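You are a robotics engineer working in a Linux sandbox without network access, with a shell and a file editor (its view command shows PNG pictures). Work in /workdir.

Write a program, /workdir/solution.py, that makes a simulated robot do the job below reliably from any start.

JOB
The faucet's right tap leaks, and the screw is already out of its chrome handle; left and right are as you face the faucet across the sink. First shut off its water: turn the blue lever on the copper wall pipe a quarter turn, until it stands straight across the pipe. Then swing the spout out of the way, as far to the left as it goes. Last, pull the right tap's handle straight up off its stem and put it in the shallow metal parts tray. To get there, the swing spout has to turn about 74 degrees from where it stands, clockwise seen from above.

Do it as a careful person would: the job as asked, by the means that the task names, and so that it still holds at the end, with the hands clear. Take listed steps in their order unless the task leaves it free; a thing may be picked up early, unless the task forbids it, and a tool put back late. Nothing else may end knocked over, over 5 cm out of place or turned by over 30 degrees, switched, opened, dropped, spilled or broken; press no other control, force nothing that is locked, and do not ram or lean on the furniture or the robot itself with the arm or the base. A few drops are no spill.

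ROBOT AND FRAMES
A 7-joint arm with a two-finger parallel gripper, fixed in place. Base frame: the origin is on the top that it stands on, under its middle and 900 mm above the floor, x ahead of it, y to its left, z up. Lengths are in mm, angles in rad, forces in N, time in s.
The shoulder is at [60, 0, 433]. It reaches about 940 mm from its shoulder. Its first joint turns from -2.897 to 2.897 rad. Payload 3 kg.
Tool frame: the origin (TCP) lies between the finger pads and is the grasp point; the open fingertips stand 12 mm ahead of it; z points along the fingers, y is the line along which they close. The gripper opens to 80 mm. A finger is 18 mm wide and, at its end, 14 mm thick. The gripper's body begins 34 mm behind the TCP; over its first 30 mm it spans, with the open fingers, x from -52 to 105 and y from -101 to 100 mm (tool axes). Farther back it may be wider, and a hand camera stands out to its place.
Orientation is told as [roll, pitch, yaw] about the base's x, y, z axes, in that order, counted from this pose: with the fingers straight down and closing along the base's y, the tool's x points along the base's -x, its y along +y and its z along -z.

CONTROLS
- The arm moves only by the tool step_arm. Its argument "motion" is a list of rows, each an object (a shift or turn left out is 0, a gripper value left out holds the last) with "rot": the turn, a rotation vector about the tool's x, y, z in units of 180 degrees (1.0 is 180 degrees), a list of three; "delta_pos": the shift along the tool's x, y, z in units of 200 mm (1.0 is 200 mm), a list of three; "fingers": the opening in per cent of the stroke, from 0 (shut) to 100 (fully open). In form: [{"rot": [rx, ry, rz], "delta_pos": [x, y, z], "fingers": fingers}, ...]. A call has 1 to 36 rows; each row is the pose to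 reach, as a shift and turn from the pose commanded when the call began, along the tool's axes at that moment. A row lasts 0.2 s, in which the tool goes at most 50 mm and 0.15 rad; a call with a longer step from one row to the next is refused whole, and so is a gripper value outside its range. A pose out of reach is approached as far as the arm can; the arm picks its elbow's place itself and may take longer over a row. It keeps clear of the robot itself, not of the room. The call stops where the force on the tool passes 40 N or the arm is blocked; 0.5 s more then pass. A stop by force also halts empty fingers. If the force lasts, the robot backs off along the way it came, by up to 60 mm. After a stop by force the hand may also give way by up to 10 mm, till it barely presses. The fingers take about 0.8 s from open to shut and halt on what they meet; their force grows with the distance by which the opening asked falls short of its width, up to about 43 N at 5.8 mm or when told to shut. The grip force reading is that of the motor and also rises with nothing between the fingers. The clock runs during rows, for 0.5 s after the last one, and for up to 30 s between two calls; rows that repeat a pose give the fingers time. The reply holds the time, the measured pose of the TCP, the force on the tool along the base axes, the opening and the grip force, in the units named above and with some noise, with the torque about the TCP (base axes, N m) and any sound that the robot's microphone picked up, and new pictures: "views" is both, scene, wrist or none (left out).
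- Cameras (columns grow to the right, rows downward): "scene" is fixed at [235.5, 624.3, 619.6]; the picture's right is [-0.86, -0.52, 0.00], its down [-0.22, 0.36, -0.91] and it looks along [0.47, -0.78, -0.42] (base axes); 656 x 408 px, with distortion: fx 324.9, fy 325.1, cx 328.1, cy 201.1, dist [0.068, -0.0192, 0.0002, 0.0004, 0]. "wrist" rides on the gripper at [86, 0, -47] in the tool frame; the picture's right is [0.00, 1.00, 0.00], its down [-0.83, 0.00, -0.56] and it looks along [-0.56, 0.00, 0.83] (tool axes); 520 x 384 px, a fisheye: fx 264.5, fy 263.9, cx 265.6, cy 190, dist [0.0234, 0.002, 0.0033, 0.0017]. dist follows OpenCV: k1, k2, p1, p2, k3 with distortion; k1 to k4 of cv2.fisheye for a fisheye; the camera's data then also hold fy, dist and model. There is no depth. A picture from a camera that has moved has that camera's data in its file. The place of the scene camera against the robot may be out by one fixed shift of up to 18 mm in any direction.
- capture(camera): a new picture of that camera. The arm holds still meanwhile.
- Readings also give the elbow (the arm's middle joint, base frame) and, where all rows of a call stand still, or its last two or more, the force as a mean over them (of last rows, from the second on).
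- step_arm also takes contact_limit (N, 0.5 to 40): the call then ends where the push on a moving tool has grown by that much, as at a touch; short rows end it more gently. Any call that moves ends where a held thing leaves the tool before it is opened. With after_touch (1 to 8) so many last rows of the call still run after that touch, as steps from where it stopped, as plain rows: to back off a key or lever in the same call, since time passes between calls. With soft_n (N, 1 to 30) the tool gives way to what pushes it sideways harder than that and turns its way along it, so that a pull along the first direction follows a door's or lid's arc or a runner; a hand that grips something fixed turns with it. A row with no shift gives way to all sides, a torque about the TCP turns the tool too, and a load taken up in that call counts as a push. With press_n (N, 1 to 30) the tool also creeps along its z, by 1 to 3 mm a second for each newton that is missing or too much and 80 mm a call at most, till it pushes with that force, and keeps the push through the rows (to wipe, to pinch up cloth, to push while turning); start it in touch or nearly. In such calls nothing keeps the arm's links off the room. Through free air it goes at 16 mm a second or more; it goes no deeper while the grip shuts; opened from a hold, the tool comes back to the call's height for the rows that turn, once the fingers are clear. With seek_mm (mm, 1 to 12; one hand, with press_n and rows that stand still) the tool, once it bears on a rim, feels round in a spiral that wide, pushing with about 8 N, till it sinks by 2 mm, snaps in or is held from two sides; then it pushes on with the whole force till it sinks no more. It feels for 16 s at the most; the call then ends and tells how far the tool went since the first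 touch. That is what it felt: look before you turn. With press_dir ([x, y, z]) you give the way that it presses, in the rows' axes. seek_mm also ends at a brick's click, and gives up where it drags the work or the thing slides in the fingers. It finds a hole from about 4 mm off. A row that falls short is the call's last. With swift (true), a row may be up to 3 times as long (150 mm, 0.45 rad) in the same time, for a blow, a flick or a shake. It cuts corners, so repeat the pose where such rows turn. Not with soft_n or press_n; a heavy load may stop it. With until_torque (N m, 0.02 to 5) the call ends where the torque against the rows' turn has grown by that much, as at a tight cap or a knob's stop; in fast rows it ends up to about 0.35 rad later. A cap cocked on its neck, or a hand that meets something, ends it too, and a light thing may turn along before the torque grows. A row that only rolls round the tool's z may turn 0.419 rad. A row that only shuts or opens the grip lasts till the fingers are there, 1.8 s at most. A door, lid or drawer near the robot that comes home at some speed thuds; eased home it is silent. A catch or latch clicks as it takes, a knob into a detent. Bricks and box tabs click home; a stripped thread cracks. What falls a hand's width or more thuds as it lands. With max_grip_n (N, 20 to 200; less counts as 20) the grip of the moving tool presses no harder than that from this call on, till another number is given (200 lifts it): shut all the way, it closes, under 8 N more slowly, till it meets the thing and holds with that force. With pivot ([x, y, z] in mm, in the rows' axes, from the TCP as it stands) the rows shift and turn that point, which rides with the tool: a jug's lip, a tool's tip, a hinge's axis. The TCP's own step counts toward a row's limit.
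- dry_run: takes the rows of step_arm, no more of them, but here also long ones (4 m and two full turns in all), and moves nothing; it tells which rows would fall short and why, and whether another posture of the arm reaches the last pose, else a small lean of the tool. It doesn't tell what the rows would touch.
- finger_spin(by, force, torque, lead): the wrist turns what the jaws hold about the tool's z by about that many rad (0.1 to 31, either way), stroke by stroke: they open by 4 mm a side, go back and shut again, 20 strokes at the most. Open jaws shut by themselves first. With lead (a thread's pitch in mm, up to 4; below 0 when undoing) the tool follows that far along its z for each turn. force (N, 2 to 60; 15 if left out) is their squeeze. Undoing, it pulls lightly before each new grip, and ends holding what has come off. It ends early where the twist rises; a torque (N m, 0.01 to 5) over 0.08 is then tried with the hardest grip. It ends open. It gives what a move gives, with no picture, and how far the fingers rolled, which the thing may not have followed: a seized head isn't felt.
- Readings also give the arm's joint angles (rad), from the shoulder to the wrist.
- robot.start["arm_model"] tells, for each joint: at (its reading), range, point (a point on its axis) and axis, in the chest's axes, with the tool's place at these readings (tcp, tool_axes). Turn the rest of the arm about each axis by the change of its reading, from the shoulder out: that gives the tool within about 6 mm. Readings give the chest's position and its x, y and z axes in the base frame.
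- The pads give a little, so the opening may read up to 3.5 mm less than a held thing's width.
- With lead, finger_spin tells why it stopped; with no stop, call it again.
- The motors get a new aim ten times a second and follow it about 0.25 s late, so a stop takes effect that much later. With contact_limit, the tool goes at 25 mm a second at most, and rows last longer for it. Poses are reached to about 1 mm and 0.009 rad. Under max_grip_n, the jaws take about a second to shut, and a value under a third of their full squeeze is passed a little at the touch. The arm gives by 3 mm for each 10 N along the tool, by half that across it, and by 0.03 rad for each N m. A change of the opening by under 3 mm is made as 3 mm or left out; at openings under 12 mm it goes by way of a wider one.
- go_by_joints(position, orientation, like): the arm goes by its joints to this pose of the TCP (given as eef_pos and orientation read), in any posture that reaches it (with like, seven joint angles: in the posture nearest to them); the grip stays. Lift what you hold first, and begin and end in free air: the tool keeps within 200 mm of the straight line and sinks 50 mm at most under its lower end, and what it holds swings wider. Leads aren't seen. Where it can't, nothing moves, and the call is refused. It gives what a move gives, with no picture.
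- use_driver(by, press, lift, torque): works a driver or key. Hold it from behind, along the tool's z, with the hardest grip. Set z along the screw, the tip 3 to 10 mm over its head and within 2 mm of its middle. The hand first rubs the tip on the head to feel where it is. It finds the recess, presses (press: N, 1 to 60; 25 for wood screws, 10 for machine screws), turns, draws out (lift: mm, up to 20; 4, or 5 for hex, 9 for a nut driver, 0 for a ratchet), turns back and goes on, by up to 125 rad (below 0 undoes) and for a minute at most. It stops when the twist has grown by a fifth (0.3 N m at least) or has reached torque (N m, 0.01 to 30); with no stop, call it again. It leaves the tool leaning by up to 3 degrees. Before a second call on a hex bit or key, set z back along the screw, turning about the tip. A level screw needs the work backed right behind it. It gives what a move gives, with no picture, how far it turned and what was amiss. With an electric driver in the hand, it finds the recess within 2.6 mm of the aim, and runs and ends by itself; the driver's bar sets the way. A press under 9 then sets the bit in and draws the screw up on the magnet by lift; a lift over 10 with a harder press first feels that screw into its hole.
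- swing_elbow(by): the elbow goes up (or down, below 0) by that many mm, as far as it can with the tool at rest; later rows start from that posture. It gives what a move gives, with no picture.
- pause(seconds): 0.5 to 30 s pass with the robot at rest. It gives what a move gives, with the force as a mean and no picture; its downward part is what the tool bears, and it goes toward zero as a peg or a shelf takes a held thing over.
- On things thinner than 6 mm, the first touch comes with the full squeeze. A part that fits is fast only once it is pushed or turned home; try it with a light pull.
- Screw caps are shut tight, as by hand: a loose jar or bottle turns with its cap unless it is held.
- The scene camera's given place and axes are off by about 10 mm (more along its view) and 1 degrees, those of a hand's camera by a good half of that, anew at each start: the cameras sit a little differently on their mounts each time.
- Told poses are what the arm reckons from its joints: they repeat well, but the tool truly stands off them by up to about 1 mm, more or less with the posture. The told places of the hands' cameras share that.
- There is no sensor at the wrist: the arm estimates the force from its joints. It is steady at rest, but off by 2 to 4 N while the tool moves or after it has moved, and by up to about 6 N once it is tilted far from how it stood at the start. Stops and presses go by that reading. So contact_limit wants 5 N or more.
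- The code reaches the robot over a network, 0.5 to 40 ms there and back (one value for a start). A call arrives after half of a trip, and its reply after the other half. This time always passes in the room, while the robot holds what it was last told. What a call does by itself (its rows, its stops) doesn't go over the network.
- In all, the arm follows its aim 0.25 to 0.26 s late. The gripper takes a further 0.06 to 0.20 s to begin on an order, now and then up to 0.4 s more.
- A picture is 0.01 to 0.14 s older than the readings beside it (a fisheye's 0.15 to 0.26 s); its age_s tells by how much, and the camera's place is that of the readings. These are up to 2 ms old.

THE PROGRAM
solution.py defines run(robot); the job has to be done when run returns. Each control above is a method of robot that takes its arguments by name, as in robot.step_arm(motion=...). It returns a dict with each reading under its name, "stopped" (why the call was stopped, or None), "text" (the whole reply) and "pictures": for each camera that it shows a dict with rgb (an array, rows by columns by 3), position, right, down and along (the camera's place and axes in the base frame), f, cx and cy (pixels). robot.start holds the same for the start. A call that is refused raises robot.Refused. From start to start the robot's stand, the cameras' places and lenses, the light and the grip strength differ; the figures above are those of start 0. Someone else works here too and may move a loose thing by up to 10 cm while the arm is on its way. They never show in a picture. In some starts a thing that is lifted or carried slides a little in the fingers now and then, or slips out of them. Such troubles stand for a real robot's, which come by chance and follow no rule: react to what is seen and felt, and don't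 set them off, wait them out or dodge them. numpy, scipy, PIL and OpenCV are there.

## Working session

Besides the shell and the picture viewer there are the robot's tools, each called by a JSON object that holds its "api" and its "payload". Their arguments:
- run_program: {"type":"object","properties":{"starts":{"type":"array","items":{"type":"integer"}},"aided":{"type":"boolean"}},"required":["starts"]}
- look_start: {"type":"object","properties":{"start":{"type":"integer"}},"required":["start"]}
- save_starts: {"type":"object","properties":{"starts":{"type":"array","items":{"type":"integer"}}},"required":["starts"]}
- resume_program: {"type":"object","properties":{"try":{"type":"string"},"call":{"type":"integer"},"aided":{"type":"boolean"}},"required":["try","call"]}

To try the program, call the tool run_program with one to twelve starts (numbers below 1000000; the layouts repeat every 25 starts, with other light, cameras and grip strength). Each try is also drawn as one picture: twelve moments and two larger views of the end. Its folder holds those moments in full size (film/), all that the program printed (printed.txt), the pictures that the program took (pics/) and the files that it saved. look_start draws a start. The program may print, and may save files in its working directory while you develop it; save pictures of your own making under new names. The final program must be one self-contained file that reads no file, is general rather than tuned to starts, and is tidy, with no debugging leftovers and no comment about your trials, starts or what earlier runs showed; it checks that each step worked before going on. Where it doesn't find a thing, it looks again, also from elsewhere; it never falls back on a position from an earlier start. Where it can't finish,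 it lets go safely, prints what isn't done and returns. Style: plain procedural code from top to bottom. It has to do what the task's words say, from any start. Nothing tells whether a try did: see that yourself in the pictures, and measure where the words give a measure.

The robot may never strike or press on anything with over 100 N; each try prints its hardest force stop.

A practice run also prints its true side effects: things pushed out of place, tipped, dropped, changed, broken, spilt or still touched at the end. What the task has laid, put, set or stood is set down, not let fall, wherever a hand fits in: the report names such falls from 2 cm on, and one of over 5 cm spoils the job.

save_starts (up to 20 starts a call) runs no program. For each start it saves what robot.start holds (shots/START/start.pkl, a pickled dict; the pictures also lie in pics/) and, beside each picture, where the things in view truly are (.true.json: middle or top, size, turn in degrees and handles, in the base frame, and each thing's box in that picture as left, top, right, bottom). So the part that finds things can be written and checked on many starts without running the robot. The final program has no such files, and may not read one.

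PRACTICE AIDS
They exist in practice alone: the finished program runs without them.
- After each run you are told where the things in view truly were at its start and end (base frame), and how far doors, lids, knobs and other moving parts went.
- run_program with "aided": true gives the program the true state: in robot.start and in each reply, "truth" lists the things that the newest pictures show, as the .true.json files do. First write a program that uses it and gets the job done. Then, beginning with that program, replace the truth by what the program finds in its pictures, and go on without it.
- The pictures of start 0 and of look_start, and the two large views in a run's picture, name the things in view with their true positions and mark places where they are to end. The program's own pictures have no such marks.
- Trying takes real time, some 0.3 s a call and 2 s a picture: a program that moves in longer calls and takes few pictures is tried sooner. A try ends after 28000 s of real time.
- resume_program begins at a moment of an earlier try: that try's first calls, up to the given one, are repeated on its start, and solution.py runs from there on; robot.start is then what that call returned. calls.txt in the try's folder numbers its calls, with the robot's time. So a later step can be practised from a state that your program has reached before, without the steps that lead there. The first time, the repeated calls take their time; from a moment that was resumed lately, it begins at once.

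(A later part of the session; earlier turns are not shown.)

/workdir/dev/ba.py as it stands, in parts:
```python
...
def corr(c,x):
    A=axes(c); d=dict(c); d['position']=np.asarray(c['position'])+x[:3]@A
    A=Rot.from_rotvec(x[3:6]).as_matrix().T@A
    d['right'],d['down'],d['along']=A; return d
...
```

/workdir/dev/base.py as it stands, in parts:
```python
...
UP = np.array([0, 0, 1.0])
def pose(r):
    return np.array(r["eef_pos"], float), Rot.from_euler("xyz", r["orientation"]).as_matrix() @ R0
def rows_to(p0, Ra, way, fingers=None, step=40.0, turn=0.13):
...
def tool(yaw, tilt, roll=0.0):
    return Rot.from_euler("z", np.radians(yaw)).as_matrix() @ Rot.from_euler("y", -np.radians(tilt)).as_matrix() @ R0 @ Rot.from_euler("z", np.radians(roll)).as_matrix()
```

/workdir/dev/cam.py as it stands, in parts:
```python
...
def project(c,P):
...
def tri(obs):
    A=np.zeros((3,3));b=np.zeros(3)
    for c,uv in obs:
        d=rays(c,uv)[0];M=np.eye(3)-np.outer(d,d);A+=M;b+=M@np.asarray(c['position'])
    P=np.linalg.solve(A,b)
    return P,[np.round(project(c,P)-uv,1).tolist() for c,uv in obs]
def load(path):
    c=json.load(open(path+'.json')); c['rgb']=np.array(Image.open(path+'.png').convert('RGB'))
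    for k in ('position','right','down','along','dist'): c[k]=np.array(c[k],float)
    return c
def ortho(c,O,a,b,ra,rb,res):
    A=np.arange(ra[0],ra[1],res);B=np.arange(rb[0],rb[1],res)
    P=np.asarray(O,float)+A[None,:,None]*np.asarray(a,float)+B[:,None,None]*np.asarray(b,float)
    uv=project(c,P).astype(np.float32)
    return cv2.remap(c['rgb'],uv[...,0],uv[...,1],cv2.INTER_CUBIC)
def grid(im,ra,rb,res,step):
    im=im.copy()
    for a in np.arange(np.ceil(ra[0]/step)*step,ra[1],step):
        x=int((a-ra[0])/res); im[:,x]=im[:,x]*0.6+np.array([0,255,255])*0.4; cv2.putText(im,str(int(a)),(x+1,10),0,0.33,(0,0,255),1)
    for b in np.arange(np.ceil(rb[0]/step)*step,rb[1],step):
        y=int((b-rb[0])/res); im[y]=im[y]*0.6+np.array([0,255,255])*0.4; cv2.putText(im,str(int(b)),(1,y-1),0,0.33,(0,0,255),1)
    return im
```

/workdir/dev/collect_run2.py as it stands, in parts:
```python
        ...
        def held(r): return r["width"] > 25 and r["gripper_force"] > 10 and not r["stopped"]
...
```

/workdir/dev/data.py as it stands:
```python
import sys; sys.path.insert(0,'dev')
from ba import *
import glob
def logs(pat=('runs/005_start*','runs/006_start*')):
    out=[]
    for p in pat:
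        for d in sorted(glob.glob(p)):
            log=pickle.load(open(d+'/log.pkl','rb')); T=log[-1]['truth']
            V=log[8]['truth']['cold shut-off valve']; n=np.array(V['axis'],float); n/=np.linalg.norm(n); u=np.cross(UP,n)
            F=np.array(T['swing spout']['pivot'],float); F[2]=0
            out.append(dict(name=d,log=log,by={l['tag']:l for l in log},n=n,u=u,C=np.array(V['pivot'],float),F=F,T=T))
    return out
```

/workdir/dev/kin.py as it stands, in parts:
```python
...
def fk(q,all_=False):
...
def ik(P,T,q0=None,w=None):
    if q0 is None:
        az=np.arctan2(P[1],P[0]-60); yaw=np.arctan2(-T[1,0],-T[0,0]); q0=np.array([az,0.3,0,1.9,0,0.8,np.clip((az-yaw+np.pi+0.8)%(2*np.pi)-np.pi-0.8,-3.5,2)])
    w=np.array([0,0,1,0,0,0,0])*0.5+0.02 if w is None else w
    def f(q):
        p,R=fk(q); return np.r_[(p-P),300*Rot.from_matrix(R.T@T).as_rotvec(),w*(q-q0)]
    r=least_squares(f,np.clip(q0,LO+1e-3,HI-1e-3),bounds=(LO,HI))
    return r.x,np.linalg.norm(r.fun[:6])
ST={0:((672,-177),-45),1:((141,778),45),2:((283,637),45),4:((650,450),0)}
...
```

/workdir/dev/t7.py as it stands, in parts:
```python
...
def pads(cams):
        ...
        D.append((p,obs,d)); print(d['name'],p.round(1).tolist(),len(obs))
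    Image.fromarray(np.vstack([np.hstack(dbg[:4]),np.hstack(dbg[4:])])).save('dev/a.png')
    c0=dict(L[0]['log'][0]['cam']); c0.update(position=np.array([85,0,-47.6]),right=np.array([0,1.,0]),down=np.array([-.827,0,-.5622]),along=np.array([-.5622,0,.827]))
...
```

```bash
cd /workdir; grep -E "^lever" runs/009_start10/detail.txt | sed 's/q=\[[^]]*\]//' | cut -c1-210; grep -hE "^(lever|spout) -?[0-9]+ \[" runs/009*/detail.txt; grep -E "^(in|grip|up|carry|rise)" runs/009_start6/detail.txt | tail -6 | sed 's/q=\[[^]]*\]//' | cut -c1-210; python3 - <<'E'
import sys; sys.path.insert(0,'dev')
from data import *
ims=[]
for s,tags in ((6,('search1','search2','close0','close1','close2','close3')),(8,('tray0','tray2','away1','away2','close0','close1'))):
  log=pickle.load(open(f'runs/009_start{s}/log.pkl','rb'))
  for l in log:
    if l['tag'] in tags:
      im=l['cam']['rgb'].copy(); cv2.putText(im,f"{s} "+l['tag'],(40,20),0,0.6,(255,0,0),2); ims.append(im)
while len(ims)%3: ims.append(ims[0]*0)
Image.fromarray(np.vstack([np.hstack(ims[i:i+3]) for i in range(0,len(ims),3)])).save('dev/a.png')
E
```

```text
lever 18 miss [ 0.5 -0.9 -7.1] p=[608.5, 341.6, 262.9] F=[-6.1, 0.8, 11.7] w=0.0 gf=24.4  stop=None
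lever87.0 1 miss [ 0.1 -1.  -6.9] p=[609.0, 341.5, 261.2] F=[-9.8, -0.9, 13.4] w=0.0 gf=24.0  stop=None
lever88.0 1 miss [ 0.3 -1.  -8.1] p=[609.0, 341.4, 261.0] F=[-7.9, -0.3, 13.7] w=0.0 gf=23.5  stop=None
lever89.0 1 miss [ 0.4 -0.7 -8. ] p=[609.0, 340.9, 259.4] F=[-6.7, 0.8, 14.2] w=0.0 gf=24.2  stop=None
lever90.0 1 miss [ 0.2 -0.4 -7.5] p=[609.3, 340.5, 257.4] F=[-7.4, -0.7, 14.2] w=0.0 gf=23.6  stop=None
lever91.0 1 miss [ 0.3 -0.4 -7.4] p=[609.3, 340.4, 255.8] F=[-5.4, -0.1, 14.7] w=0.0 gf=24.3  stop=None
lever92.0 1 miss [ 0.1 -0.3 -7.4] p=[609.6, 340.2, 254.3] F=[-7.0, 0.5, 12.8] w=0.0 gf=23.9  stop=None
lever93.0 1 miss [-0.1 -0.2 -7.5] p=[609.9, 340.1, 253.0] F=[-7.3, 0.4, 14.3] w=0.0 gf=24.0  stop=None
lever94.0 1 miss [ 0.1  0.1 -8.5] p=[609.7, 339.7, 252.5] F=[-0.8, 0.9, 2.1] w=0.0 gf=0.0  stop=stopped in row 1: the force on the tool passed its limit at 40 N (the readings are from after the stop); the comma
lever 12 [14, 14, 15, 15, 15, 13, 14, 2] 94.0
lever 12 [14, 14, 15, 15, 15, 13, 14, 2] 94.0
spout 2 [4, 3, 3, 4, 4, 4, 3, 7, 10, 12] -63.00000000000003
lever 18 [19, 19, 19, 19, 18, 18, 19, 18, 19, 21, 23, 26, 27, 29] 100.0
spout 5 [6, 6, 6, 6, 5, 6, 5, 6, 9, 12, 16] -63.70000000000003
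lever 16 [17, 17, 18, 18, 18, 19, 19, 17, 18, 22, 24, 27] 98.0
spout 7 [7, 7, 7, 7, 7, 7, 8, 12, 16, 18] -63.00000000000003
lever 19 [19, 19, 19, 19, 20, 19, 19, 18, 19, 21, 23, 27, 28] 99.0
spout 9 [9, 10, 9, 9, 10, 9, 9, 10, 12, 16, 17, 21] -64.40000000000003
lever 16 [16, 16, 16, 17, 17, 16, 17, 17, 17, 17, 19, 22, 23, 25] 100.0
spout 7 [6, 6, 7, 7, 7, 7, 7, 7, 7, 10, 12, 14, 18] -65.10000000000004
lever 18 [18, 18, 18, 19, 19, 19, 19, 19, 19, 20, 22, 25, 27] 99.0
spout 3 [4, 3, 3, 3, 3, 3, 3, 5, 7, 12, 14] -63.70000000000003
grip p=[616.9, -214.0, 112.2] F=[-0.1, -1.6, -0.4] w=59.6 gf=0.2  stop=None
in 10 miss [ 0.5  1.7 -0.6] p=[635.6, -214.6, 60.6] F=[0.5, 0.1, 1.2] w=59.6 gf=0.1  stop=None
grip p=[635.7, -214.1, 60.7] F=[0.3, 0.0, 0.9] w=36.3 gf=33.8  stop=None
up 11 miss [ 0.7  1.3 -0.6] p=[635.4, -214.2, 103.6] F=[0.0, 0.4, -3.9] w=32.6 gf=33.1  stop=None
carry1 19 miss [-136.1 -135.3  -28.8] p=[596.0, -253.8, 96.8] F=[-0.2, 1.0, 0.4] w=0.0 gf=25.2  stop=stopped in row 5: the held thing left the tool; the commanded pose is now the measured one
rise 4 miss [ 0.8 -0.6  0. ] p=[574.0, -232.0, 246.8] F=[0.7, 0.5, -0.6] w=79.9 gf=0.0  stop=None
```

View /workdir/dev/a.png

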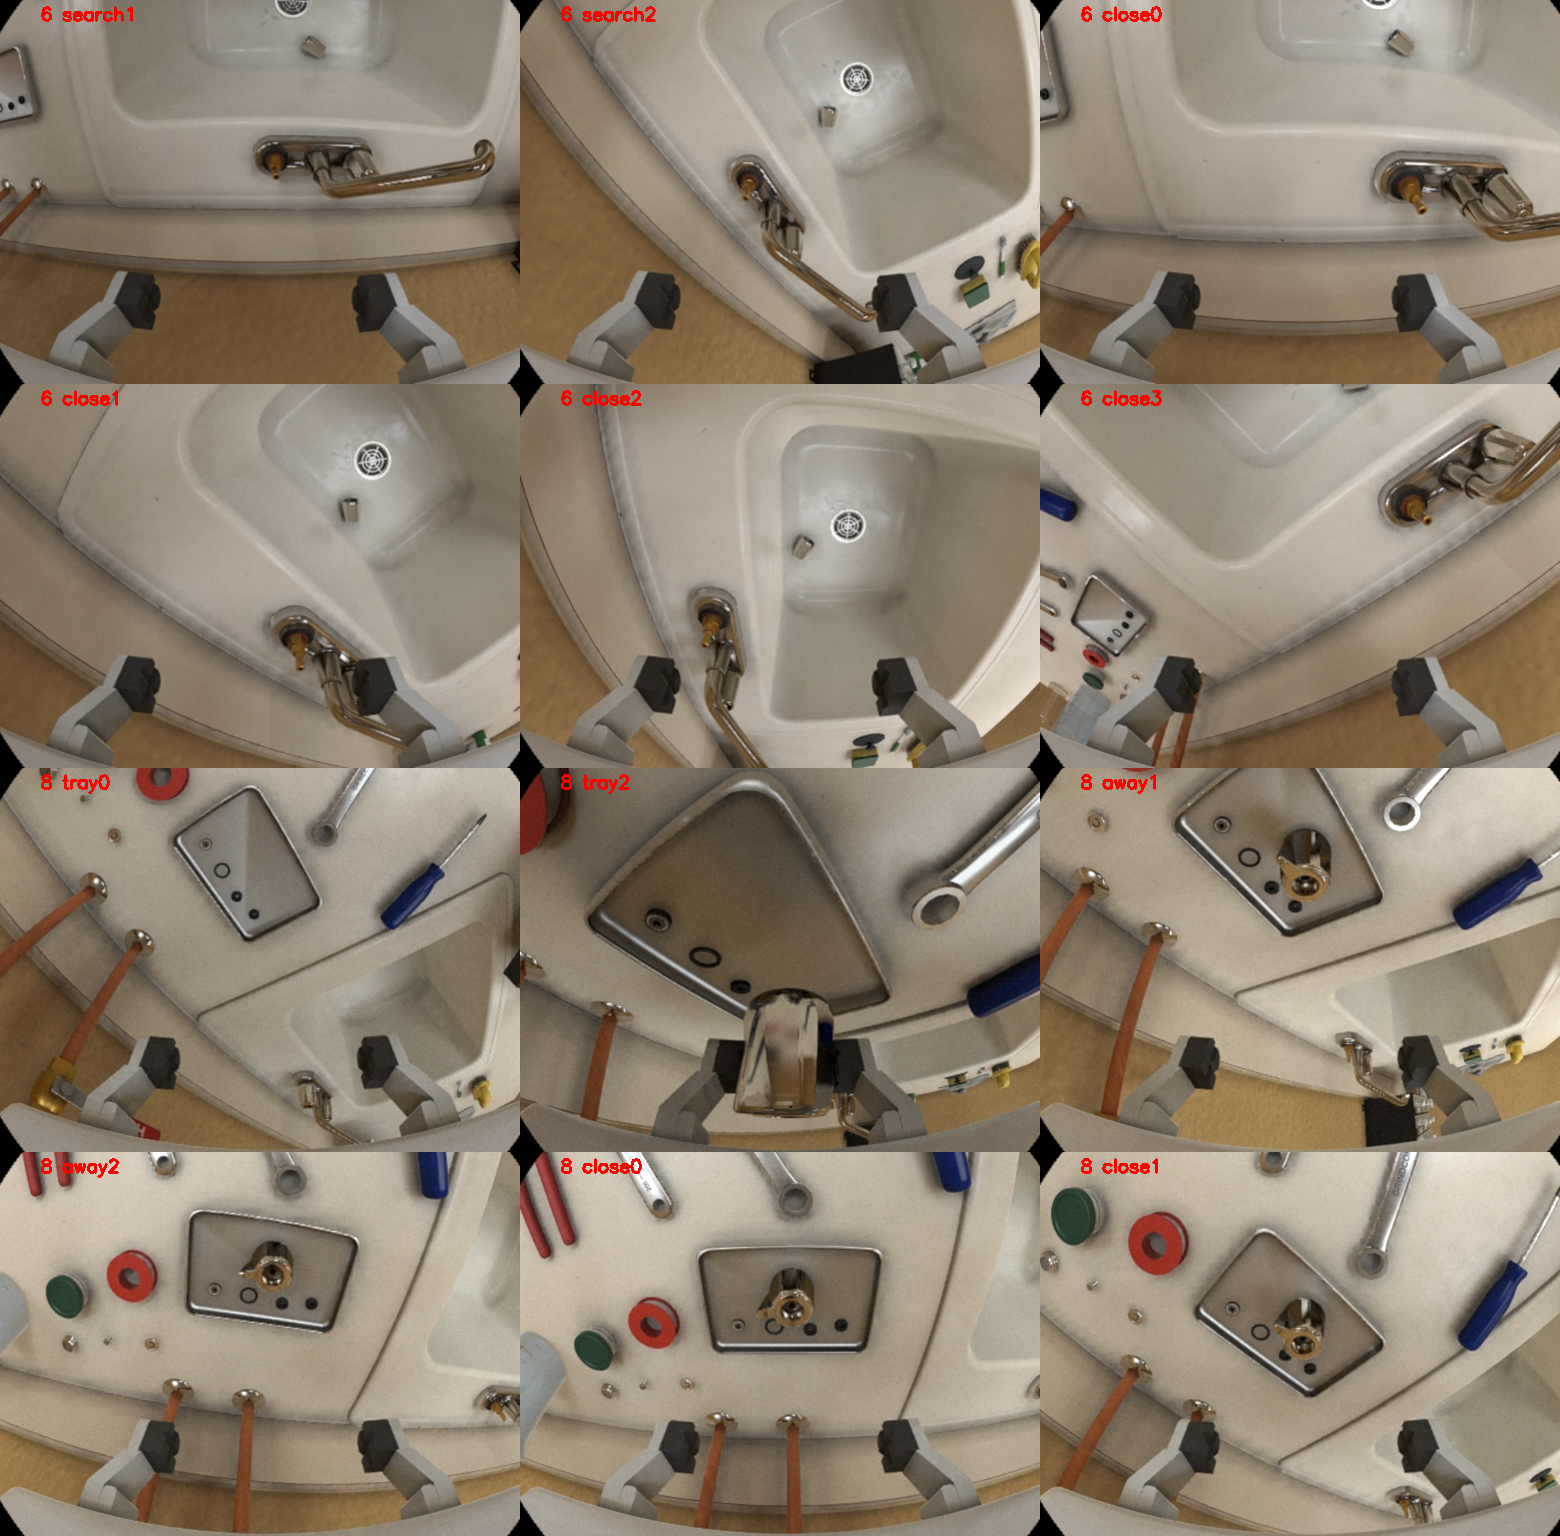

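```bash
cd /workdir; tail -32 runs/009_start6/calls.txt | tr '\n' ';'; cat > dev/head.py <<'E'
S, LOG, T = {}, [], {}
def note(r):
    if "eef_pos" in r: S["r"] = r
    for t in r.get("truth", []): T[t["name"]] = t
    return r
def begin(robot):
    S["robot"] = robot
    note(robot.start); note(robot.pause(seconds=0.5)); S["cmd"] = pose(S["r"])
def short(r): return f"p={r['eef_pos']} F={r['force']} w={r['width']} gf={r['gripper_force']} stop={(r['stopped'] or '')[:50]}"
def go(way, tag="", fingers=None, step=40.0, **kw):
    p, R = S["cmd"]
    r = note(S["robot"].step_arm(motion=rows_to(p, R, way, fingers, step), **kw))
    S["cmd"] = pose(r) if r["stopped"] else way[-1]
    if tag: print(tag, "miss", np.round(way[-1][0] - pose(r)[0], 1), short(r))
    return r
def look(tag):
    r = note(S["robot"].capture(camera="wrist"))
    LOG.append(dict(tag=tag, cam=r["pictures"]["wrist"], r={k: v for k, v in S["r"].items() if k != "pictures"}, truth=dict(T)))
    pickle.dump(LOG, open("log.pkl", "wb"))
def grip(f): return note(S["robot"].step_arm(motion=[{"fingers": f}]))
def frame():
    y = np.radians(T["hot tap handle"]["yaw"] + 180); u = np.array([np.cos(y), np.sin(y), 0]); n = np.cross(u, UP)
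    F = np.array(T["swing spout"]["pivot"], float); F[2] = 0
    return F, u, n, np.degrees(np.arctan2(-n[1], -n[0]))
E
cat > dev/slip_run.py <<'E'
def run(robot):
    begin(robot); look("first")
    F, u, n, H = frame()
    G = F + 50.8 * u + 52 * UP
    Q = tool(H + 45, 20)
    def info(tag):
        look(tag); h = T["cold tap handle"]; r = S["r"]; c = np.array(h["centre"]) - r["eef_pos"]
        print(tag, r["t"], np.round([c @ u, c @ n, c[2]]), h["tilt"], round(h["yaw"] - H + 90), r["width"], r["gripper_force"], r["force"], (r["stopped"] or "")[:40])
    grip(75)
    go([(G, Q)], "in", step=6, contact_limit=8)
    grip(0); info("held")
    for q in [G + z * UP for z in (8, 16, 24, 32, 38, 43)] + [G + 43 * UP + x * u for x in (15, 30, 50)] + [G + 20 * UP + 70 * u] + [G + 5 * UP + x * u for x in (90, 130, 170, 210, 250)]:
        r = go([(q, Q)], step=8); info(str(np.round([(q - G) @ u, (q - G)[2]])))
        if r["width"] < 20: break
E
cat dev/base.py dev/head.py dev/slip_run.py > solution.py
```

```text
69 76.0 s step_arm;70 76.0 s capture;71 79.4 s step_arm;72 79.4 s capture;73 82.1 s step_arm;74 83.8 s step_arm;75 83.8 s capture;76 86.5 s step_arm;77 86.5 s capture;78 89.0 s step_arm;79 89.0 s capture;80 90.0 s step_arm;81 90.0 s capture;82 91.1 s step_arm;83 93.8 s step_arm;84 95.0 s step_arm;85 95.0 s capture;86 97.7 s step_arm;87 99.1 s step_arm;88 100.5 s step_arm;89 102.4 s step_arm;90 102.4 s capture;91 104.7 s step_arm;92 104.8 s capture;93 107.1 s step_arm;94 107.1 s capture;95 109.0 s step_arm;96 109.1 s capture;97 111.0 s step_arm;98 111.0 s capture;99 115.2 s step_arm;100 115.2 s capture;
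```

{"api": "resume_program", "payload": {"try": "009_start6", "call": 81, "aided": true}}

```text
start 6: the program ran to its end; ended at 113 s after 36 calls; force stops 0; side effects: cold handle is still touched; picture: runs/010_start6/film.png
truly, at the start (base frame, mm): cold shut-off valve middle [286.0, -597.0, 285.0], turned to 90.0 degrees (shut 0.0, open 90.0); swing spout middle [613.0, -145.0, 121.0], turned to 17.0 degrees (shut -60.0, open 60.0)
truly, at the end (base frame, mm): swing spout middle [689.0, -112.0, 121.0], turned to -60.0 degrees (shut -60.0, open 60.0); cold tap middle [636.0, -213.0, 55.0], turned to 0.3 degrees (shut 0.0, open 180.0); cold tap handle middle [455.0, -390.0, 52.0], turned -136.0 degrees; parts tray middle [244.0, -421.0, 7.0], turned -135.0 degrees; cold tap cartridge middle [636.0, -213.0, 32.0], turned -135.0 degrees; flat screwdriver middle [170.0, -205.0, 13.0], turned 159.0 degrees; hot tap handle middle [711.0, -138.0, 52.0], turned 45.0 degrees; combination wrench middle [92.0, -332.0, 5.0], turned 167.0 degrees
truly, parts that move: cold shut-off valve turns from 0 (shut) to 90 (open) degrees: 90 at the start, -0 to 90 on the way, -0 at the end; swing spout turns from -60 (shut) to 60 (open) degrees: 17 at the start, -60 to 17 on the way, -60 at the end; hot shut-off valve turns from 0 (shut) to 90 (open) degrees: -0 at the start, -0 to -0 on the way, -0 at the end; aerators drawer slides from 0 (shut) to 115 (open) mm: 0 at the start, 0 to 0 on the way, 0 at the end; nuts drawer slides from 0 (shut) to 115 (open) mm: 0 at the start, 0 to 0 on the way, 0 at the end; caps drawer slides from 0 (shut) to 115 (open) mm: 0 at the start, 0 to 0 on the way, 0 at the end; spout outlet turns from 0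 (shut) to 0 (open) degrees: 0 at the start, 0 to 0 on the way, 0 at the end; cold tap turns from 0 (shut) to 180 (open) degrees: 0.3 at the start, 0.3 to 0.3 on the way, 0.3 at the end
in miss [-0.4 -0.5  0.6] p=[636.5, -212.4, 51.4] F=[-0.9, -1.2, -0.1] w=59.6 gf=0.0 stop=
held 96.2 [3. 2. 0.] 0 0 37.0 33.0 [1.2, -3.0, -1.4] 
[0. 8.] 96.9 [3. 1. 1.] 0 0 37.0 33.4 [2.0, -2.7, -3.2] 
[ 0. 16.] 97.7 [ 4.  2. -6.] 1 -1 37.7 0.0 [-0.2, 0.5, -2.4] 
[ 0. 24.] 98.4 [ 4.  1. -5.] 2 -1 36.3 32.8 [0.0, -1.2, -3.6] 
[ 0. 32.] 99.2 [ 4.  2. -5.] 2 -1 36.3 33.0 [-0.6, 0.4, -3.2] 
[ 0. 38.] 100.0 [ 4.  2. -6.] 2 -1 36.3 33.5 [-0.3, -1.2, -3.0] 
[ 0. 43.] 100.7 [ 4.  2. -5.] 1 -1 36.3 32.6 [-0.3, -0.2, -3.2] 
[15. 43.] 101.7 [ 4.  2. -5.] 2 -1 36.3 32.9 [0.2, -0.2, -1.5] 
[30. 43.] 102.6 [ 4.  2. -5.] 1 -1 36.3 33.4 [-0.1, 1.1, -0.9] 
[50. 43.] 103.8 [ 4.  1. -5.] 1 -1 36.3 33.0 [1.5, 1.2, -2.8] 
[70. 20.] 105.2 [ 4.  2. -5.] 1 -1 36.3 33.1 [0.2, 1.9, 0.1] 
[90.  5.] 106.5 [ 4.  1. -6.] 1 -1 36.3 32.9 [0.9, 1.4, -1.5] 
[130.   5.] 108.1 [ 4.  2. -6.] 1 -1 36.3 33.3 [1.2, -0.7, -2.7] 
[170.   5.] 109.6 [ 3.  2. -5.] 1 -1 36.3 33.0 [1.9, 0.8, -1.6] 
[210.   5.] 111.2 [ 4.  1. -5.] 1 -1 36.3 32.9 [1.6, 0.1, -2.5] 
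[250.   5.] 112.8 [ 4.  1. -5.] 1 -1 36.3 32.9 [1.6, -0.8, -2.3]
```

```bash
cd /workdir; cat > dev/data2.py <<'E'
import sys; sys.path.insert(0,'dev')
from ba import *
from t7 import pads
import glob, os
PAD=np.array([0.85,44.25,2.46])
def R_of(r): return Rot.from_euler("xyz", r["orientation"]).as_matrix() @ np.diag([-1.0,1,-1])
def calib(log,PAD=PAD):
    cams=[l['cam'] for l in log[:7]]; p,_=pads(cams)
    P=np.array(log[0]['r']['eef_pos'])+np.array([PAD*[1,-1,1],PAD])@R_of(log[0]['r']).T
    r=least_squares(lambda x: np.r_[(project(corr(cams[0],np.r_[x[:3],0,0,x[3]]),P)-p[:,:2]).ravel(),x[3]*10],np.zeros(4),x_scale=[1,1,1,.01])
    return np.r_[r.x[:3],0,0,r.x[3]]
def getlog(d):
    log=pickle.load(open(d+'/log.pkl','rb')); T=log[-1]['truth']
    V=T['cold shut-off valve']; n=np.array(V['axis'],float); n/=np.linalg.norm(n); u=np.cross(UP,n)
    F=np.array(T['swing spout']['pivot'],float); F[2]=0
    x=calib(log)
    for l in log: l['raw']=l['cam']; l['cam']=corr(l['cam'],x)
    return dict(name=d,log=log,by={l['tag']:l for l in log},n=n,u=u,C=np.array(V['pivot'],float),F=F,T=T,x=x)
E
cat dev/ba.py | head -20; python3 - <<'E'
import sys; sys.path.insert(0,'dev')
from data2 import *
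d=getlog('runs/009_start6'); print(d['x']); by=d['by']; F,u,n=d['F'],d['u'],d['n']
def room(P): return np.round([(P-F)@u,(P-F)@n,P[2]],1)
for name,obs in dict(drain=[('search2',(857-520,79)),('close1',(372,460-384)),('close2',(848-520,525-384))],handle=[('search1',(313,46)),('search2',(827-520,116)),('close0',(1400-1040,42)),('close1',(350,510-384)),('close2',(803-520,546-384))],
   stem=[('close0',(1420-1040,210)),('close1',(301,668-384)),('close3',(1428-1040,521-384)),('close2',(705-520,643-384))]).items():
    P,e=tri([(by[t]['cam'],np.array(uv,float)) for t,uv in obs]); print(name,room(P),e)
ims=[]
for t,z in (('close2',10),('search2',10),('close2',-345)):
    ims.append(grid(ortho(by[t]['cam'],F+z*UP,u,n,(-350,400),(-150,600),1.5),(-350,400),(-150,600),1.5,50))
Image.fromarray(np.hstack(ims)).save('dev/a.png')
E
```

```text
import sys; sys.path.insert(0,'dev')
from cam import *
from base import *
from scipy.optimize import least_squares
def corr(c,x):
    A=axes(c); d=dict(c); d['position']=np.asarray(c['position'])+x[:3]@A
    A=Rot.from_rotvec(x[3:6]).as_matrix().T@A
    d['right'],d['down'],d['along']=A; return d
def feats(c):
    g=cv2.cvtColor(c['rgb'],cv2.COLOR_RGB2GRAY); g=cv2.resize(g,None,fx=2,fy=2,interpolation=cv2.INTER_CUBIC)
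    m=np.ones(g.shape,np.uint8); m[500:]=0; m[:100,:90]=0; m[:100,-90:]=0
    k,d=cv2.SIFT_create(contrastThreshold=0.02,enable_precise_upscale=True).detectAndCompute(g,m)
    return (np.array([p.pt for p in k])+0.5)/2-0.5,d
def calib(C,verbose=True,extra=None):
    F=[feats(c) for c in C]; loc=[]
    for i in range(len(C)):
        for j in range(i):
            b=np.asarray(C[i]['position'])-C[j]['position']
            if np.linalg.norm(b)<40 or np.linalg.norm(b)>420: continue
            back={m.queryIdx:m.trainIdx for m in cv2.BFMatcher().match(F[j][1],F[i][1])}
[ 5.22518663e+00 -1.27351673e-01  1.63920107e+00  0.00000000e+00
  0.00000000e+00  4.59852344e-03]
drain [  -5.6  222.  -342.7] [[0.0, -1.3], [1.5, -0.1], [-1.8, 0.4]]
handle [ -40.6  112.  -297.8] [[-0.4, 0.4], [-0.3, -1.6], [1.4, -2.2], [0.4, -0.1], [-2.5, 0.9]]
stem [53.9  1.  68.7] [[1.8, -1.6], [-1.5, -0.2], [-2.5, -1.3], [-2.2, 1.8]]
```

View /workdir/dev/a.png

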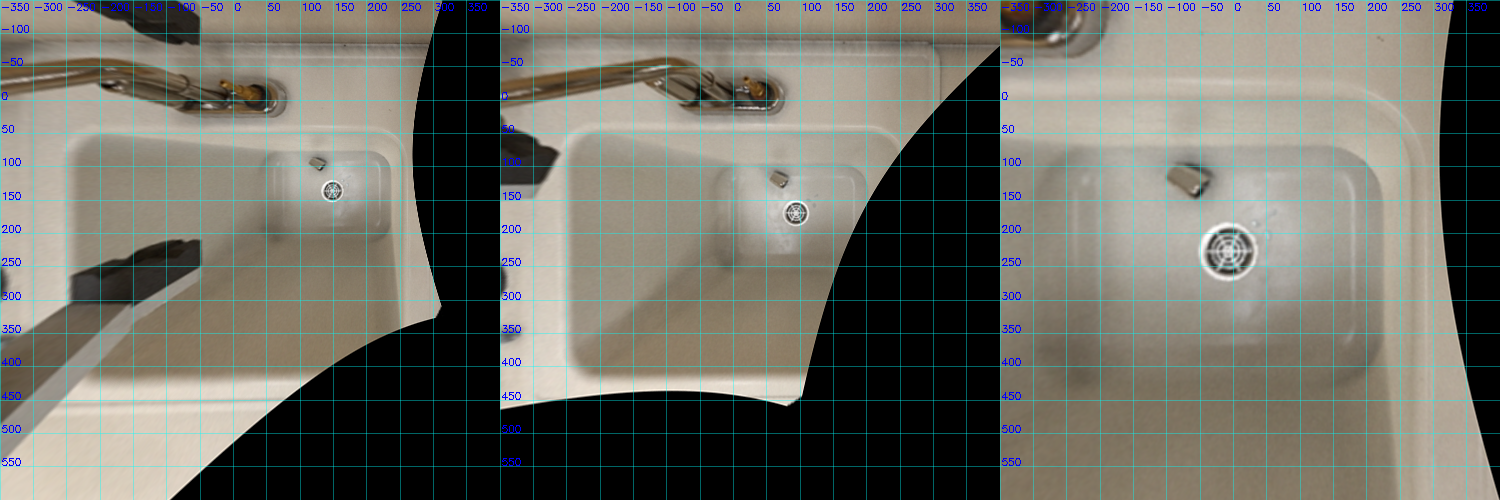

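```bash
cd /workdir; python3 - <<'E'
import sys; sys.path.insert(0,'dev')
from kin import *
np.set_printoptions(precision=2,suppress=True,linewidth=170)
print(np.array(AM['point']).round(0), AM['tcp'])
def toroom(k,P):
    (x,y),h=ST[k];h=np.radians(h);f=np.array([np.cos(h),np.sin(h),0]);r=np.array([np.sin(h),-np.cos(h),0]); d=P-[x,y,0]
    return np.array([d@r,-d@f,d[2]]).round(0)
for k in ST:
  print('stand',k,'base',toroom(k,np.array([60,0,0.])))
  for (u,n) in ((-40,112),(0,220),(150,120),(-150,120),(0,330),(150,330),(-150,330)):
    P=room(k,u,n,-298); az=np.degrees(np.arctan2(P[1],P[0]-60)); s=''
    for tilt in (0,15,30,45):
        q,e=ik(P,tool(az,tilt),q0=np.array([np.radians(az),1.4,0,0.8,0,0.7,0])); s+=f" | t{tilt} e={e:.0f}"
        if tilt==30: pts=fk(q,True)[2]; x=f" q={q} elbow {toroom(k,pts[3])} wrist {toroom(k,pts[5])}"
    print('  ',(u,n),round(np.linalg.norm(P-[60,0,433])),s,x)
E
```

```text
[[  60.    0.    0.]
 [  60.    0.    0.]
 [ -27.   38.  302.]
 [  42.   -2.  326.]
 [ 382. -194.  295.]
 [ 382. -194.  295.]
 [ 459. -237.  188.]] [459.3, -237.2, 88.1]
stand 0 base [308. 558.   0.]
   (-40, 112) 924  | t0 e=39 | t15 e=47 | t30 e=72 | t45 e=110  q=[-0.12  1.73 -0.    1.41 -0.   -0.42  0.  ] elbow [124. 322. 302.] wrist [ 71. 254. -81.]
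   (0, 220) 862  | t0 e=6 | t15 e=28 | t30 e=65 | t45 e=125  q=[-0.05  1.73 -0.    1.61 -0.   -0.58  0.  ] elbow [106. 337. 302.] wrist [101. 331. -91.]
   (150, 120) 867  | t0 e=8 | t15 e=29 | t30 e=64 | t45 e=123  q=[-0.44  1.73 -0.    1.6  -0.   -0.58  0.  ] elbow [206. 276. 302.] wrist [202. 266. -90.]
   (-150, 120) 967  | t0 e=71 | t15 e=72 | t30 e=91 | t45 e=121  q=[ 0.02  1.73 -0.    1.27 -0.   -0.28  0.  ] elbow [ 91. 351. 302.] wrist [ -8. 255. -66.]
   (0, 330) 825  | t0 e=0 | t15 e=30 | t30 e=84 | t45 e=152  q=[ 0.15  1.73 -0.    1.7  -0.   -0.58  0.  ] elbow [ 67. 380. 302.] wrist [ 91. 397. -90.]
   (150, 330) 782  | t0 e=14 | t15 e=61 | t30 e=128 | t45 e=182  q=[-0.18  1.73 -0.    1.84  0.   -0.58  0.  ] elbow [136. 312. 302.] wrist [185. 380. -82.]
   (-150, 330) 892  | t0 e=19 | t15 e=35 | t30 e=65 | t45 e=113  q=[ 0.32  1.73 -0.    1.52 -0.   -0.54  0.  ] elbow [ 40. 425. 302.] wrist [  4. 407. -89.]
stand 1 base [493. 607.   0.]
   (-40, 112) 1031  | t0 e=125 | t15 e=120 | t30 e=130 | t45 e=153  q=[ 1.61  1.73 -0.    1.1  -0.   -0.11  0.  ] elbow [274. 404. 302.] wrist [129. 269. -37.]
   (0, 220) 963  | t0 e=67 | t15 e=70 | t30 e=89 | t45 e=119  q=[ 1.69  1.73 -0.    1.28 -0.   -0.29  0.  ] elbow [258. 423. 302.] wrist [153. 340. -67.]
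   (150, 120) 943  | t0 e=52 | t15 e=57 | t30 e=79 | t45 e=113  q=[ 1.4   1.73 -0.    1.34 -0.   -0.36  0.  ] elbow [321. 363. 302.] wrist [257. 273. -75.]
   (-150, 120) 1089  | t0 e=177 | t15 e=168 | t30 e=173 | t45 e=190  q=[ 1.71  1.73  0.    0.98  0.   -0.01 -0.  ] elbow [254. 427. 302.] wrist [ 66. 284. -11.]
   (0, 330) 924  | t0 e=39 | t15 e=47 | t30 e=72 | t45 e=110  q=[ 1.84  1.73 -0.    1.41 -0.   -0.42  0.  ] elbow [232. 461. 302.] wrist [157. 419. -81.]
   (150, 330) 854  | t0 e=4 | t15 e=28 | t30 e=67 | t45 e=130  q=[ 1.68  1.73 -0.    1.63 -0.   -0.58  0.  ] elbow [260. 419. 302.] wrist [261. 420. -91.]
   (-150, 330) 1012  | t0 e=108 | t15 e=105 | t30 e=117 | t45 e=142  q=[ 1.95  1.73 -0.    1.14 -0.   -0.16  0.  ] elbow [218. 489. 302.] wrist [ 51. 417. -46.]
stand 2 base [293. 608.   0.]
   (-40, 112) 944  | t0 e=53 | t15 e=58 | t30 e=80 | t45 e=113  q=[ 1.38  1.73 -0.    1.34 -0.   -0.35  0.  ] elbow [126. 360. 302.] wrist [ 64. 267. -75.]
   (0, 220) 878  | t0 e=12 | t15 e=31 | t30 e=63 | t45 e=118  q=[ 1.43  1.73 -0.    1.57 -0.   -0.58  0.  ] elbow [112. 369. 302.] wrist [100. 352. -90.]
   (150, 120) 890  | t0 e=19 | t15 e=34 | t30 e=64 | t45 e=113  q=[ 1.07  1.73 -0.    1.53 -0.   -0.54  0.  ] elbow [209. 321. 302.] wrist [198. 285. -89.]
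   (-150, 120) 984  | t0 e=84 | t15 e=84 | t30 e=100 | t45 e=128  q=[ 1.52  1.73 -0.    1.22 -0.   -0.23  0.  ] elbow [ 92. 386. 302.] wrist [-13. 271. -58.]
   (0, 330) 835  | t0 e=1 | t15 e=28 | t30 e=77 | t45 e=144  q=[ 1.6   1.73 -0.    1.67 -0.   -0.58  0.  ] elbow [ 76. 402. 302.] wrist [ 90. 415. -90.]
   (150, 330) 795  | t0 e=7 | t15 e=46 | t30 e=112 | t45 e=175  q=[ 1.26  1.73 -0.    1.79 -0.   -0.58  0.  ] elbow [156. 342. 302.] wrist [186. 400. -85.]
   (-150, 330) 899  | t0 e=23 | t15 e=37 | t30 e=66 | t45 e=111  q=[ 1.8   1.73 -0.    1.5  -0.   -0.51  0.  ] elbow [ 39. 449. 302.] wrist [ -3. 422. -87.]
stand 4 base [450. 590.   0.]
   (-40, 112) 1001  | t0 e=99 | t15 e=96 | t30 e=110 | t45 e=136  q=[ 0.8   1.73 -0.    1.17 -0.   -0.18  0.  ] elbow [236. 381. 302.] wrist [112. 260. -51.]
   (0, 220) 935  | t0 e=46 | t15 e=53 | t30 e=76 | t45 e=111  q=[ 0.88  1.73 -0.    1.37 -0.   -0.38  0.  ] elbow [219. 400. 302.] wrist [142. 337. -78.]
   (150, 120) 919  | t0 e=36 | t15 e=45 | t30 e=71 | t45 e=109  q=[ 0.57  1.73 -0.    1.42 -0.   -0.44  0.  ] elbow [289. 338. 302.] wrist [246. 271. -83.]
   (-150, 120) 1056  | t0 e=147 | t15 e=140 | t30 e=148 | t45 e=168  q=[ 0.91  1.73  0.    1.04  0.   -0.06 -0.  ] elbow [214. 406. 302.] wrist [ 44. 272. -26.]
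   (0, 330) 897  | t0 e=22 | t15 e=36 | t30 e=65 | t45 e=112  q=[ 1.05  1.73 -0.    1.5  -0.   -0.52  0.  ] elbow [191. 440. 302.] wrist [150. 417. -88.]
   (150, 330) 832  | t0 e=0 | t15 e=29 | t30 e=79 | t45 e=146  q=[ 0.86  1.73 -0.    1.68 -0.   -0.58  0.  ] elbow [224. 394. 302.] wrist [241. 409. -90.]
   (-150, 330) 981  | t0 e=82 | t15 e=81 | t30 e=98 | t45 e=127  q=[ 1.16  1.73 -0.    1.23 -0.   -0.24  0.  ] elbow [175. 471. 302.] wrist [ 35. 410. -60.]
```

```bash
cd /workdir; cat > dev/p1_head.py <<'E'
"""Shut the blue valve, swing the spout to the left, pull the right tap handle and put it in the tray.

Lengths are in mm and angles in degrees. A pose is a pair: the place of the TCP and the tool's axes.
The wall's axes are the rows of a matrix: to the right along it, out of it, and up.
"""
import itertools

import cv2
import numpy as np
from scipy import ndimage
from scipy.optimize import least_squares
from scipy.spatial.transform import Rotation

UP = np.array([0.0, 0.0, 1.0])
STRAIGHT_DOWN = np.diag([-1.0, 1.0, -1.0])
SHOULDER = np.array([60.0, 0.0, 0.0])
PADS = np.array([[0.85, -44.25, 2.46], [0.85, 44.25, 2.46]])  # middles of the open pads, tool frame

# The sizes of the things. The faucet's are counted from the foot of the spout's axis.
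SLEEVE_LENGTH, SLEEVE_WIDTH, SLEEVE_FROM_PIVOT = 70.0, 17.0, 63.0
TAP_OFFSET, TAP_FOOT, DECK = 50.8, 29.0, 10.0
HANDLE_LENGTH, HANDLE_FOOT_RADIUS, HANDLE_TOP_RADIUS, HANDLE_HOLE_RADIUS = 47.0, 19.0, 16.0, 7.5
SPOUT_RADIUS = 8.0
SPOUT_LINE = np.array([[0, 30], [0, 85], [10, 98], [122, 150], [140, 150], [150, 137]], float)  # reach, height
TRAY_LENGTH, TRAY_WIDTH, TRAY_RIM, TRAY_FLOOR = 160.0, 110.0, 14.0, 4.0


# ---------------------------------------------------------------- geometry

def unit(v):
    return v / (np.linalg.norm(v, axis=-1, keepdims=True) + 1e-9)


def between(first, second, angle):
    """The direction that is turned by angle from the first axis toward the second."""
    angle = np.radians(np.asarray(angle, float))[..., None]
    return first * np.cos(angle) + second * np.sin(angle)


def level(angle):
    return between(np.array([1.0, 0, 0]), np.array([0, 1.0, 0]), angle)


def bearing(v):
    return np.degrees(np.arctan2(v[1], v[0]))


def tool(heading, lean):
    """Tool axes with the fingers down, tipped by lean toward the heading in which the camera looks."""
    return Rotation.from_euler("ZY", [heading, -lean], degrees=True).as_matrix() @ STRAIGHT_DOWN


def pose_of(reading):
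    turn = Rotation.from_euler("xyz", reading["orientation"]).as_matrix()
    return np.array(reading["eef_pos"], float), turn @ STRAIGHT_DOWN


def lattice(*ranges):
    return np.array(list(itertools.product(*ranges)), float)


E
cat > dev/p2_cam.py <<'E'
# ---------------------------------------------------------------- the hand camera

def make_view(picture, fix):
    """A fisheye picture with its place put right by fix: a shift along its axes and a roll."""
    axes = np.array([picture["right"], picture["down"], picture["along"]], float)
    rgb = np.asarray(picture["rgb"], np.float32)
    return {"eye": np.array(picture["position"], float) + fix[:3] @ axes,
            "axes": Rotation.from_euler("z", -fix[3], degrees=True).as_matrix() @ axes,
            "focal": np.array([picture["f"], picture["fy"]], float),
            "middle": np.array([picture["cx"], picture["cy"]], float),
            "dist": np.array(picture["dist"], float)[:4],
            "rgb": rgb, "edges": edge_field(rgb), "free": np.ones(rgb.shape[:2], np.float32)}


def project(view, points):
    """The pixels of points, as complex numbers: column + 1j * row."""
    x, y, z = np.moveaxis(((points - view["eye"]) @ view["axes"].T).astype(np.float32), -1, 0)
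    off = np.hypot(x, y) + np.float32(1e-6)
    angle = np.arctan2(off, z)
    bent = angle * np.polyval(np.r_[view["dist"][::-1], 1].astype(np.float32), angle * angle) / off
    (fx, fy), (cx, cy) = view["focal"].tolist(), view["middle"].tolist()
    return fx * x * bent + cx + 1j * (fy * y * bent + cy)


def ray(view, column, row):
    flat = (np.array([[[column, row]]], float) - view["middle"]) / view["focal"]
    flat = cv2.fisheye.undistortPoints(flat, np.eye(3), view["dist"]).ravel()
    return unit(np.r_[flat, 1] @ view["axes"])


def sample(image, pixels):
    """The image's values at these pixels, zero outside it."""
    flat = pixels.reshape(len(pixels), -1)
    values = cv2.remap(image, flat.real.astype(np.float32), flat.imag.astype(np.float32), cv2.INTER_LINEAR)
    return values.reshape(pixels.shape + image.shape[2:])


def edge_field(rgb, faint=0.02):
    """For each pixel the doubled direction of the edge through it, with a length from 0 (none) to 1."""
    soft = np.log(cv2.GaussianBlur(rgb, (0, 0), 0.9) + 25)
    slope = (cv2.Sobel(soft, cv2.CV_32F, 0, 1) - 1j * cv2.Sobel(soft, cv2.CV_32F, 1, 0)) / 8
    field = (slope ** 2).mean(2) / ((abs(slope) ** 2).mean(2) + faint ** 2)
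    return np.dstack([field.real, field.imag]).astype(np.float32)


def mask_hand(view, pose, holding=False):
    """Blank out the rows that show the fingers, the corners outside the lens and what is held."""
    rows, columns = np.indices(view["free"].shape)
    pads = project(view, pose[0] + PADS @ pose[1].T).mean()
    free = (rows < pads.imag - 36) & (abs(columns + 1j * rows - complex(*view["middle"])) < 1.08 * view["focal"][0])
    if holding:
        free &= (rows < pads.imag - 110) | (abs(columns - pads.real) > 75)
    view["free"] = free.astype(np.float32)
    view["edges"] *= view["free"][..., None]
    return view


def camera_fix(pictures, pose):
    """How the camera truly sits on the hand, from where it shows the two dark pads."""
    steady = cv2.GaussianBlur(np.median([p["rgb"].max(2) for p in pictures], 0).astype(np.float32), (0, 0), 0.8)
    pads = pose[0] + PADS @ pose[1].T
    seen = []
    for told in project(make_view(pictures[-1], np.zeros(4)), pads):
        left, top = int(told.real) - 72, int(told.imag) - 85
        window = steady[top:top + 160, left:left + 145]
        darkness = cv2.blur(window, (25, 25))[15:-15, 15:-15]
        row, column = np.array(np.unravel_index(darkness.argmin(), darkness.shape)) + 15
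        dark = np.median(window[row - 10:row + 11, column - 10:column + 11])
        labels = ndimage.label(ndimage.binary_opening(window < dark + 0.45 * (np.median(window) - dark), iterations=2))[0]
        rows, columns = np.nonzero(ndimage.binary_fill_holes(labels == labels[row, column]))
        seen.append(complex(left + columns.mean(), top + rows.mean()))

    def misfit(fix):
        miss = project(make_view(pictures[-1], fix), pads) - seen
        return np.r_[miss.real, miss.imag, 0.2 * fix[3]]
    return least_squares(misfit, np.ones(4), diff_step=0.02).x


# ---------------------------------------------------------------- fitting outlines to the pictures

def line(start, end, count=7):
    """Points from start to end; the arguments may be stacks of places."""
    return start[..., None, :] + np.linspace(0, 1, count)[:, None] * (end - start)[..., None, :]


def ring(middle, axis, radius, count=17):
    first = unit(np.cross(axis, [0.6, 0.48, 0.64]))[..., None, :]
    second = np.cross(axis[..., None, :], first)
    return middle[..., None, :] + radius * between(first, second, np.linspace(0, 360, count))


def flanks(start, end, start_radius, end_radius, eye, count=7):
    """The two sides of a round bar as the eye sees them."""
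    side = unit(np.cross(end - start, start - eye))
    return [line(start + s * start_radius * side, end + s * end_radius * side, count) for s in (-1, 1)]


def agreement(views, outline, guesses, blur=0.0):
    """For each guess, how well edges in the pictures run along its outline: about 0 by chance, 1 at best."""
    total, weight, most = np.zeros(len(guesses)), np.zeros(len(guesses)), 0
    for view in views:
        field = np.dstack([cv2.GaussianBlur(view["edges"], (0, 0), blur) if blur else view["edges"], view["free"]])
        for first in range(0, len(guesses), 4000):
            part = slice(first, first + 4000)
            curves = [project(view, curve) for curve in outline(guesses[part], view["eye"])]
            steps = np.hstack([np.diff(c) for c in curves])
            values = sample(field, np.hstack([c[:, 1:] + c[:, :-1] for c in curves]) / 2)
            doubled = (steps / (abs(steps) + 1e-6)) ** 2
            total[part] += (values[..., 0] * doubled.real + values[..., 1] * doubled.imag).mean(1)
            weight[part] += values[..., 2].mean(1)
    return total / np.maximum(weight, 0.6)


def refine(views, outline, guess, steps, blur=1.5):
    """Climb from a guess to the best fit near it, in ever shorter steps; gives the fit and its agreement."""
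    moves = lattice(*[(0, -step, step) if step else (0,) for step in steps])
    for size in (1, 0.5, 0.25, 0.12):
        for _ in range(6):
            scores = agreement(views, outline, guess + size * moves, blur * size if size > 0.3 else 0)
            guess = guess + size * moves[scores.argmax()]
            if scores.argmax() == 0:
                break
    return guess, scores.max()


def best_fit(views, outline, guesses, steps, blur=1.5, tries=4):
    """Refine the few best guesses that differ from one another, and give the best fit of them."""
    scores = agreement(views, outline, guesses, blur)
    fits = []
    for _ in range(tries):
        guess = guesses[scores.argmax()]
        fits.append(refine(views, outline, guess, steps, blur))
        scores[(abs(guesses - guess) <= 3 * np.array(steps)).all(1)] = -1
    return max(fits, key=lambda fit: fit[1])


E
cat > dev/lab.py <<'E'
import sys, glob, pickle, time, os
sys.path.insert(0,'dev')
from PIL import Image
for f in sorted(glob.glob('dev/p[1-4]_*.py')): exec(compile(open(f).read(),f,'exec'))
np.set_printoptions(precision=1,suppress=True,linewidth=170)
DIRS=sorted(glob.glob('runs/005_*')+glob.glob('runs/006_*')+glob.glob('runs/008_*')+glob.glob('runs/009_*'))
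def getlog(d):
    log=pickle.load(open(d+'/log.pkl','rb')); T=log[-1]['truth']
    V=T['cold shut-off valve']; n=np.array(V['axis'],float); n/=np.linalg.norm(n); u=np.cross(UP,n)
    F=np.array(T['swing spout']['pivot'],float); F[2]=0
    fix=camera_fix([l['cam'] for l in log[:7]],pose_of(log[6]['r']))
    by={l['tag']:l for l in log}
    def view(t,holding=False,fix=fix): return mask_hand(make_view(by[t]['cam'],fix),pose_of(by[t]['r']),holding)
    tr=[l['truth']['parts tray'] for l in log if 'parts tray' in l['truth']][0]
    return dict(name=d[5:],by=by,view=view,W=np.array([u,n,UP]),C=np.array(V['pivot'],float),F=F,T=T,fix=fix,tray=tr,survey=[l['tag'] for l in log[:7]])
def logs(dirs=DIRS):
    for d in dirs: yield getlog(d)
def draw(view,curves,zoom=3,size=(170,130),at=None):
    px=[project(view,c[0]) for c in curves]; c=np.concatenate(px).mean() if at is None else at
    x0,y0=c.real-size[0]/2,c.imag-size[1]/2
    M=np.array([[zoom,0,-x0*zoom],[0,zoom,-y0*zoom]],float)
    im=cv2.warpAffine(view['rgb'].astype(np.uint8),M,(size[0]*zoom,size[1]*zoom),flags=cv2.INTER_CUBIC)
    for p in px:
        for q in p: cv2.circle(im,(int(round((q.real-x0)*zoom)),int(round((q.imag-y0)*zoom))),1,(0,255,0),-1)
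    return im
def save(ims,cols,name='dev/a.png'):
    ims=list(ims)
    while len(ims)%cols: ims.append(ims[0]*0)
    Image.fromarray(np.vstack([np.hstack(ims[i:i+cols]) for i in range(0,len(ims),cols)]).astype(np.uint8)).save(name)
E
python3 - <<'E'
exec(open('dev/lab.py').read())
ims=[]
for d in logs(['runs/008_start5','runs/008_start7','runs/009_start9']):
    print(d['name'],d['fix'])
    G=d['F']+50.8*d['W'][0]
    for t in ('handle1','handle2','handle3','handle4'):
        v=d['view'](t); a=(G+29*UP)[None]; b=(G+76*UP)[None]
        ims.append(draw(v,[ring(b,UP[None],16),ring(b,UP[None],7.5),ring(a,UP[None],19)]+flanks(a,b,19,16,v['eye']),zoom=3,size=(130,140)))
save(ims,4)
E
```

```text
008_start5 [-0.1  3.3 -9.9 -0.1]
008_start7 [ 2.7 -3.4  5.3  0.3]
009_start9 [ 2.8  3.5 -3.5 -0.1]
```

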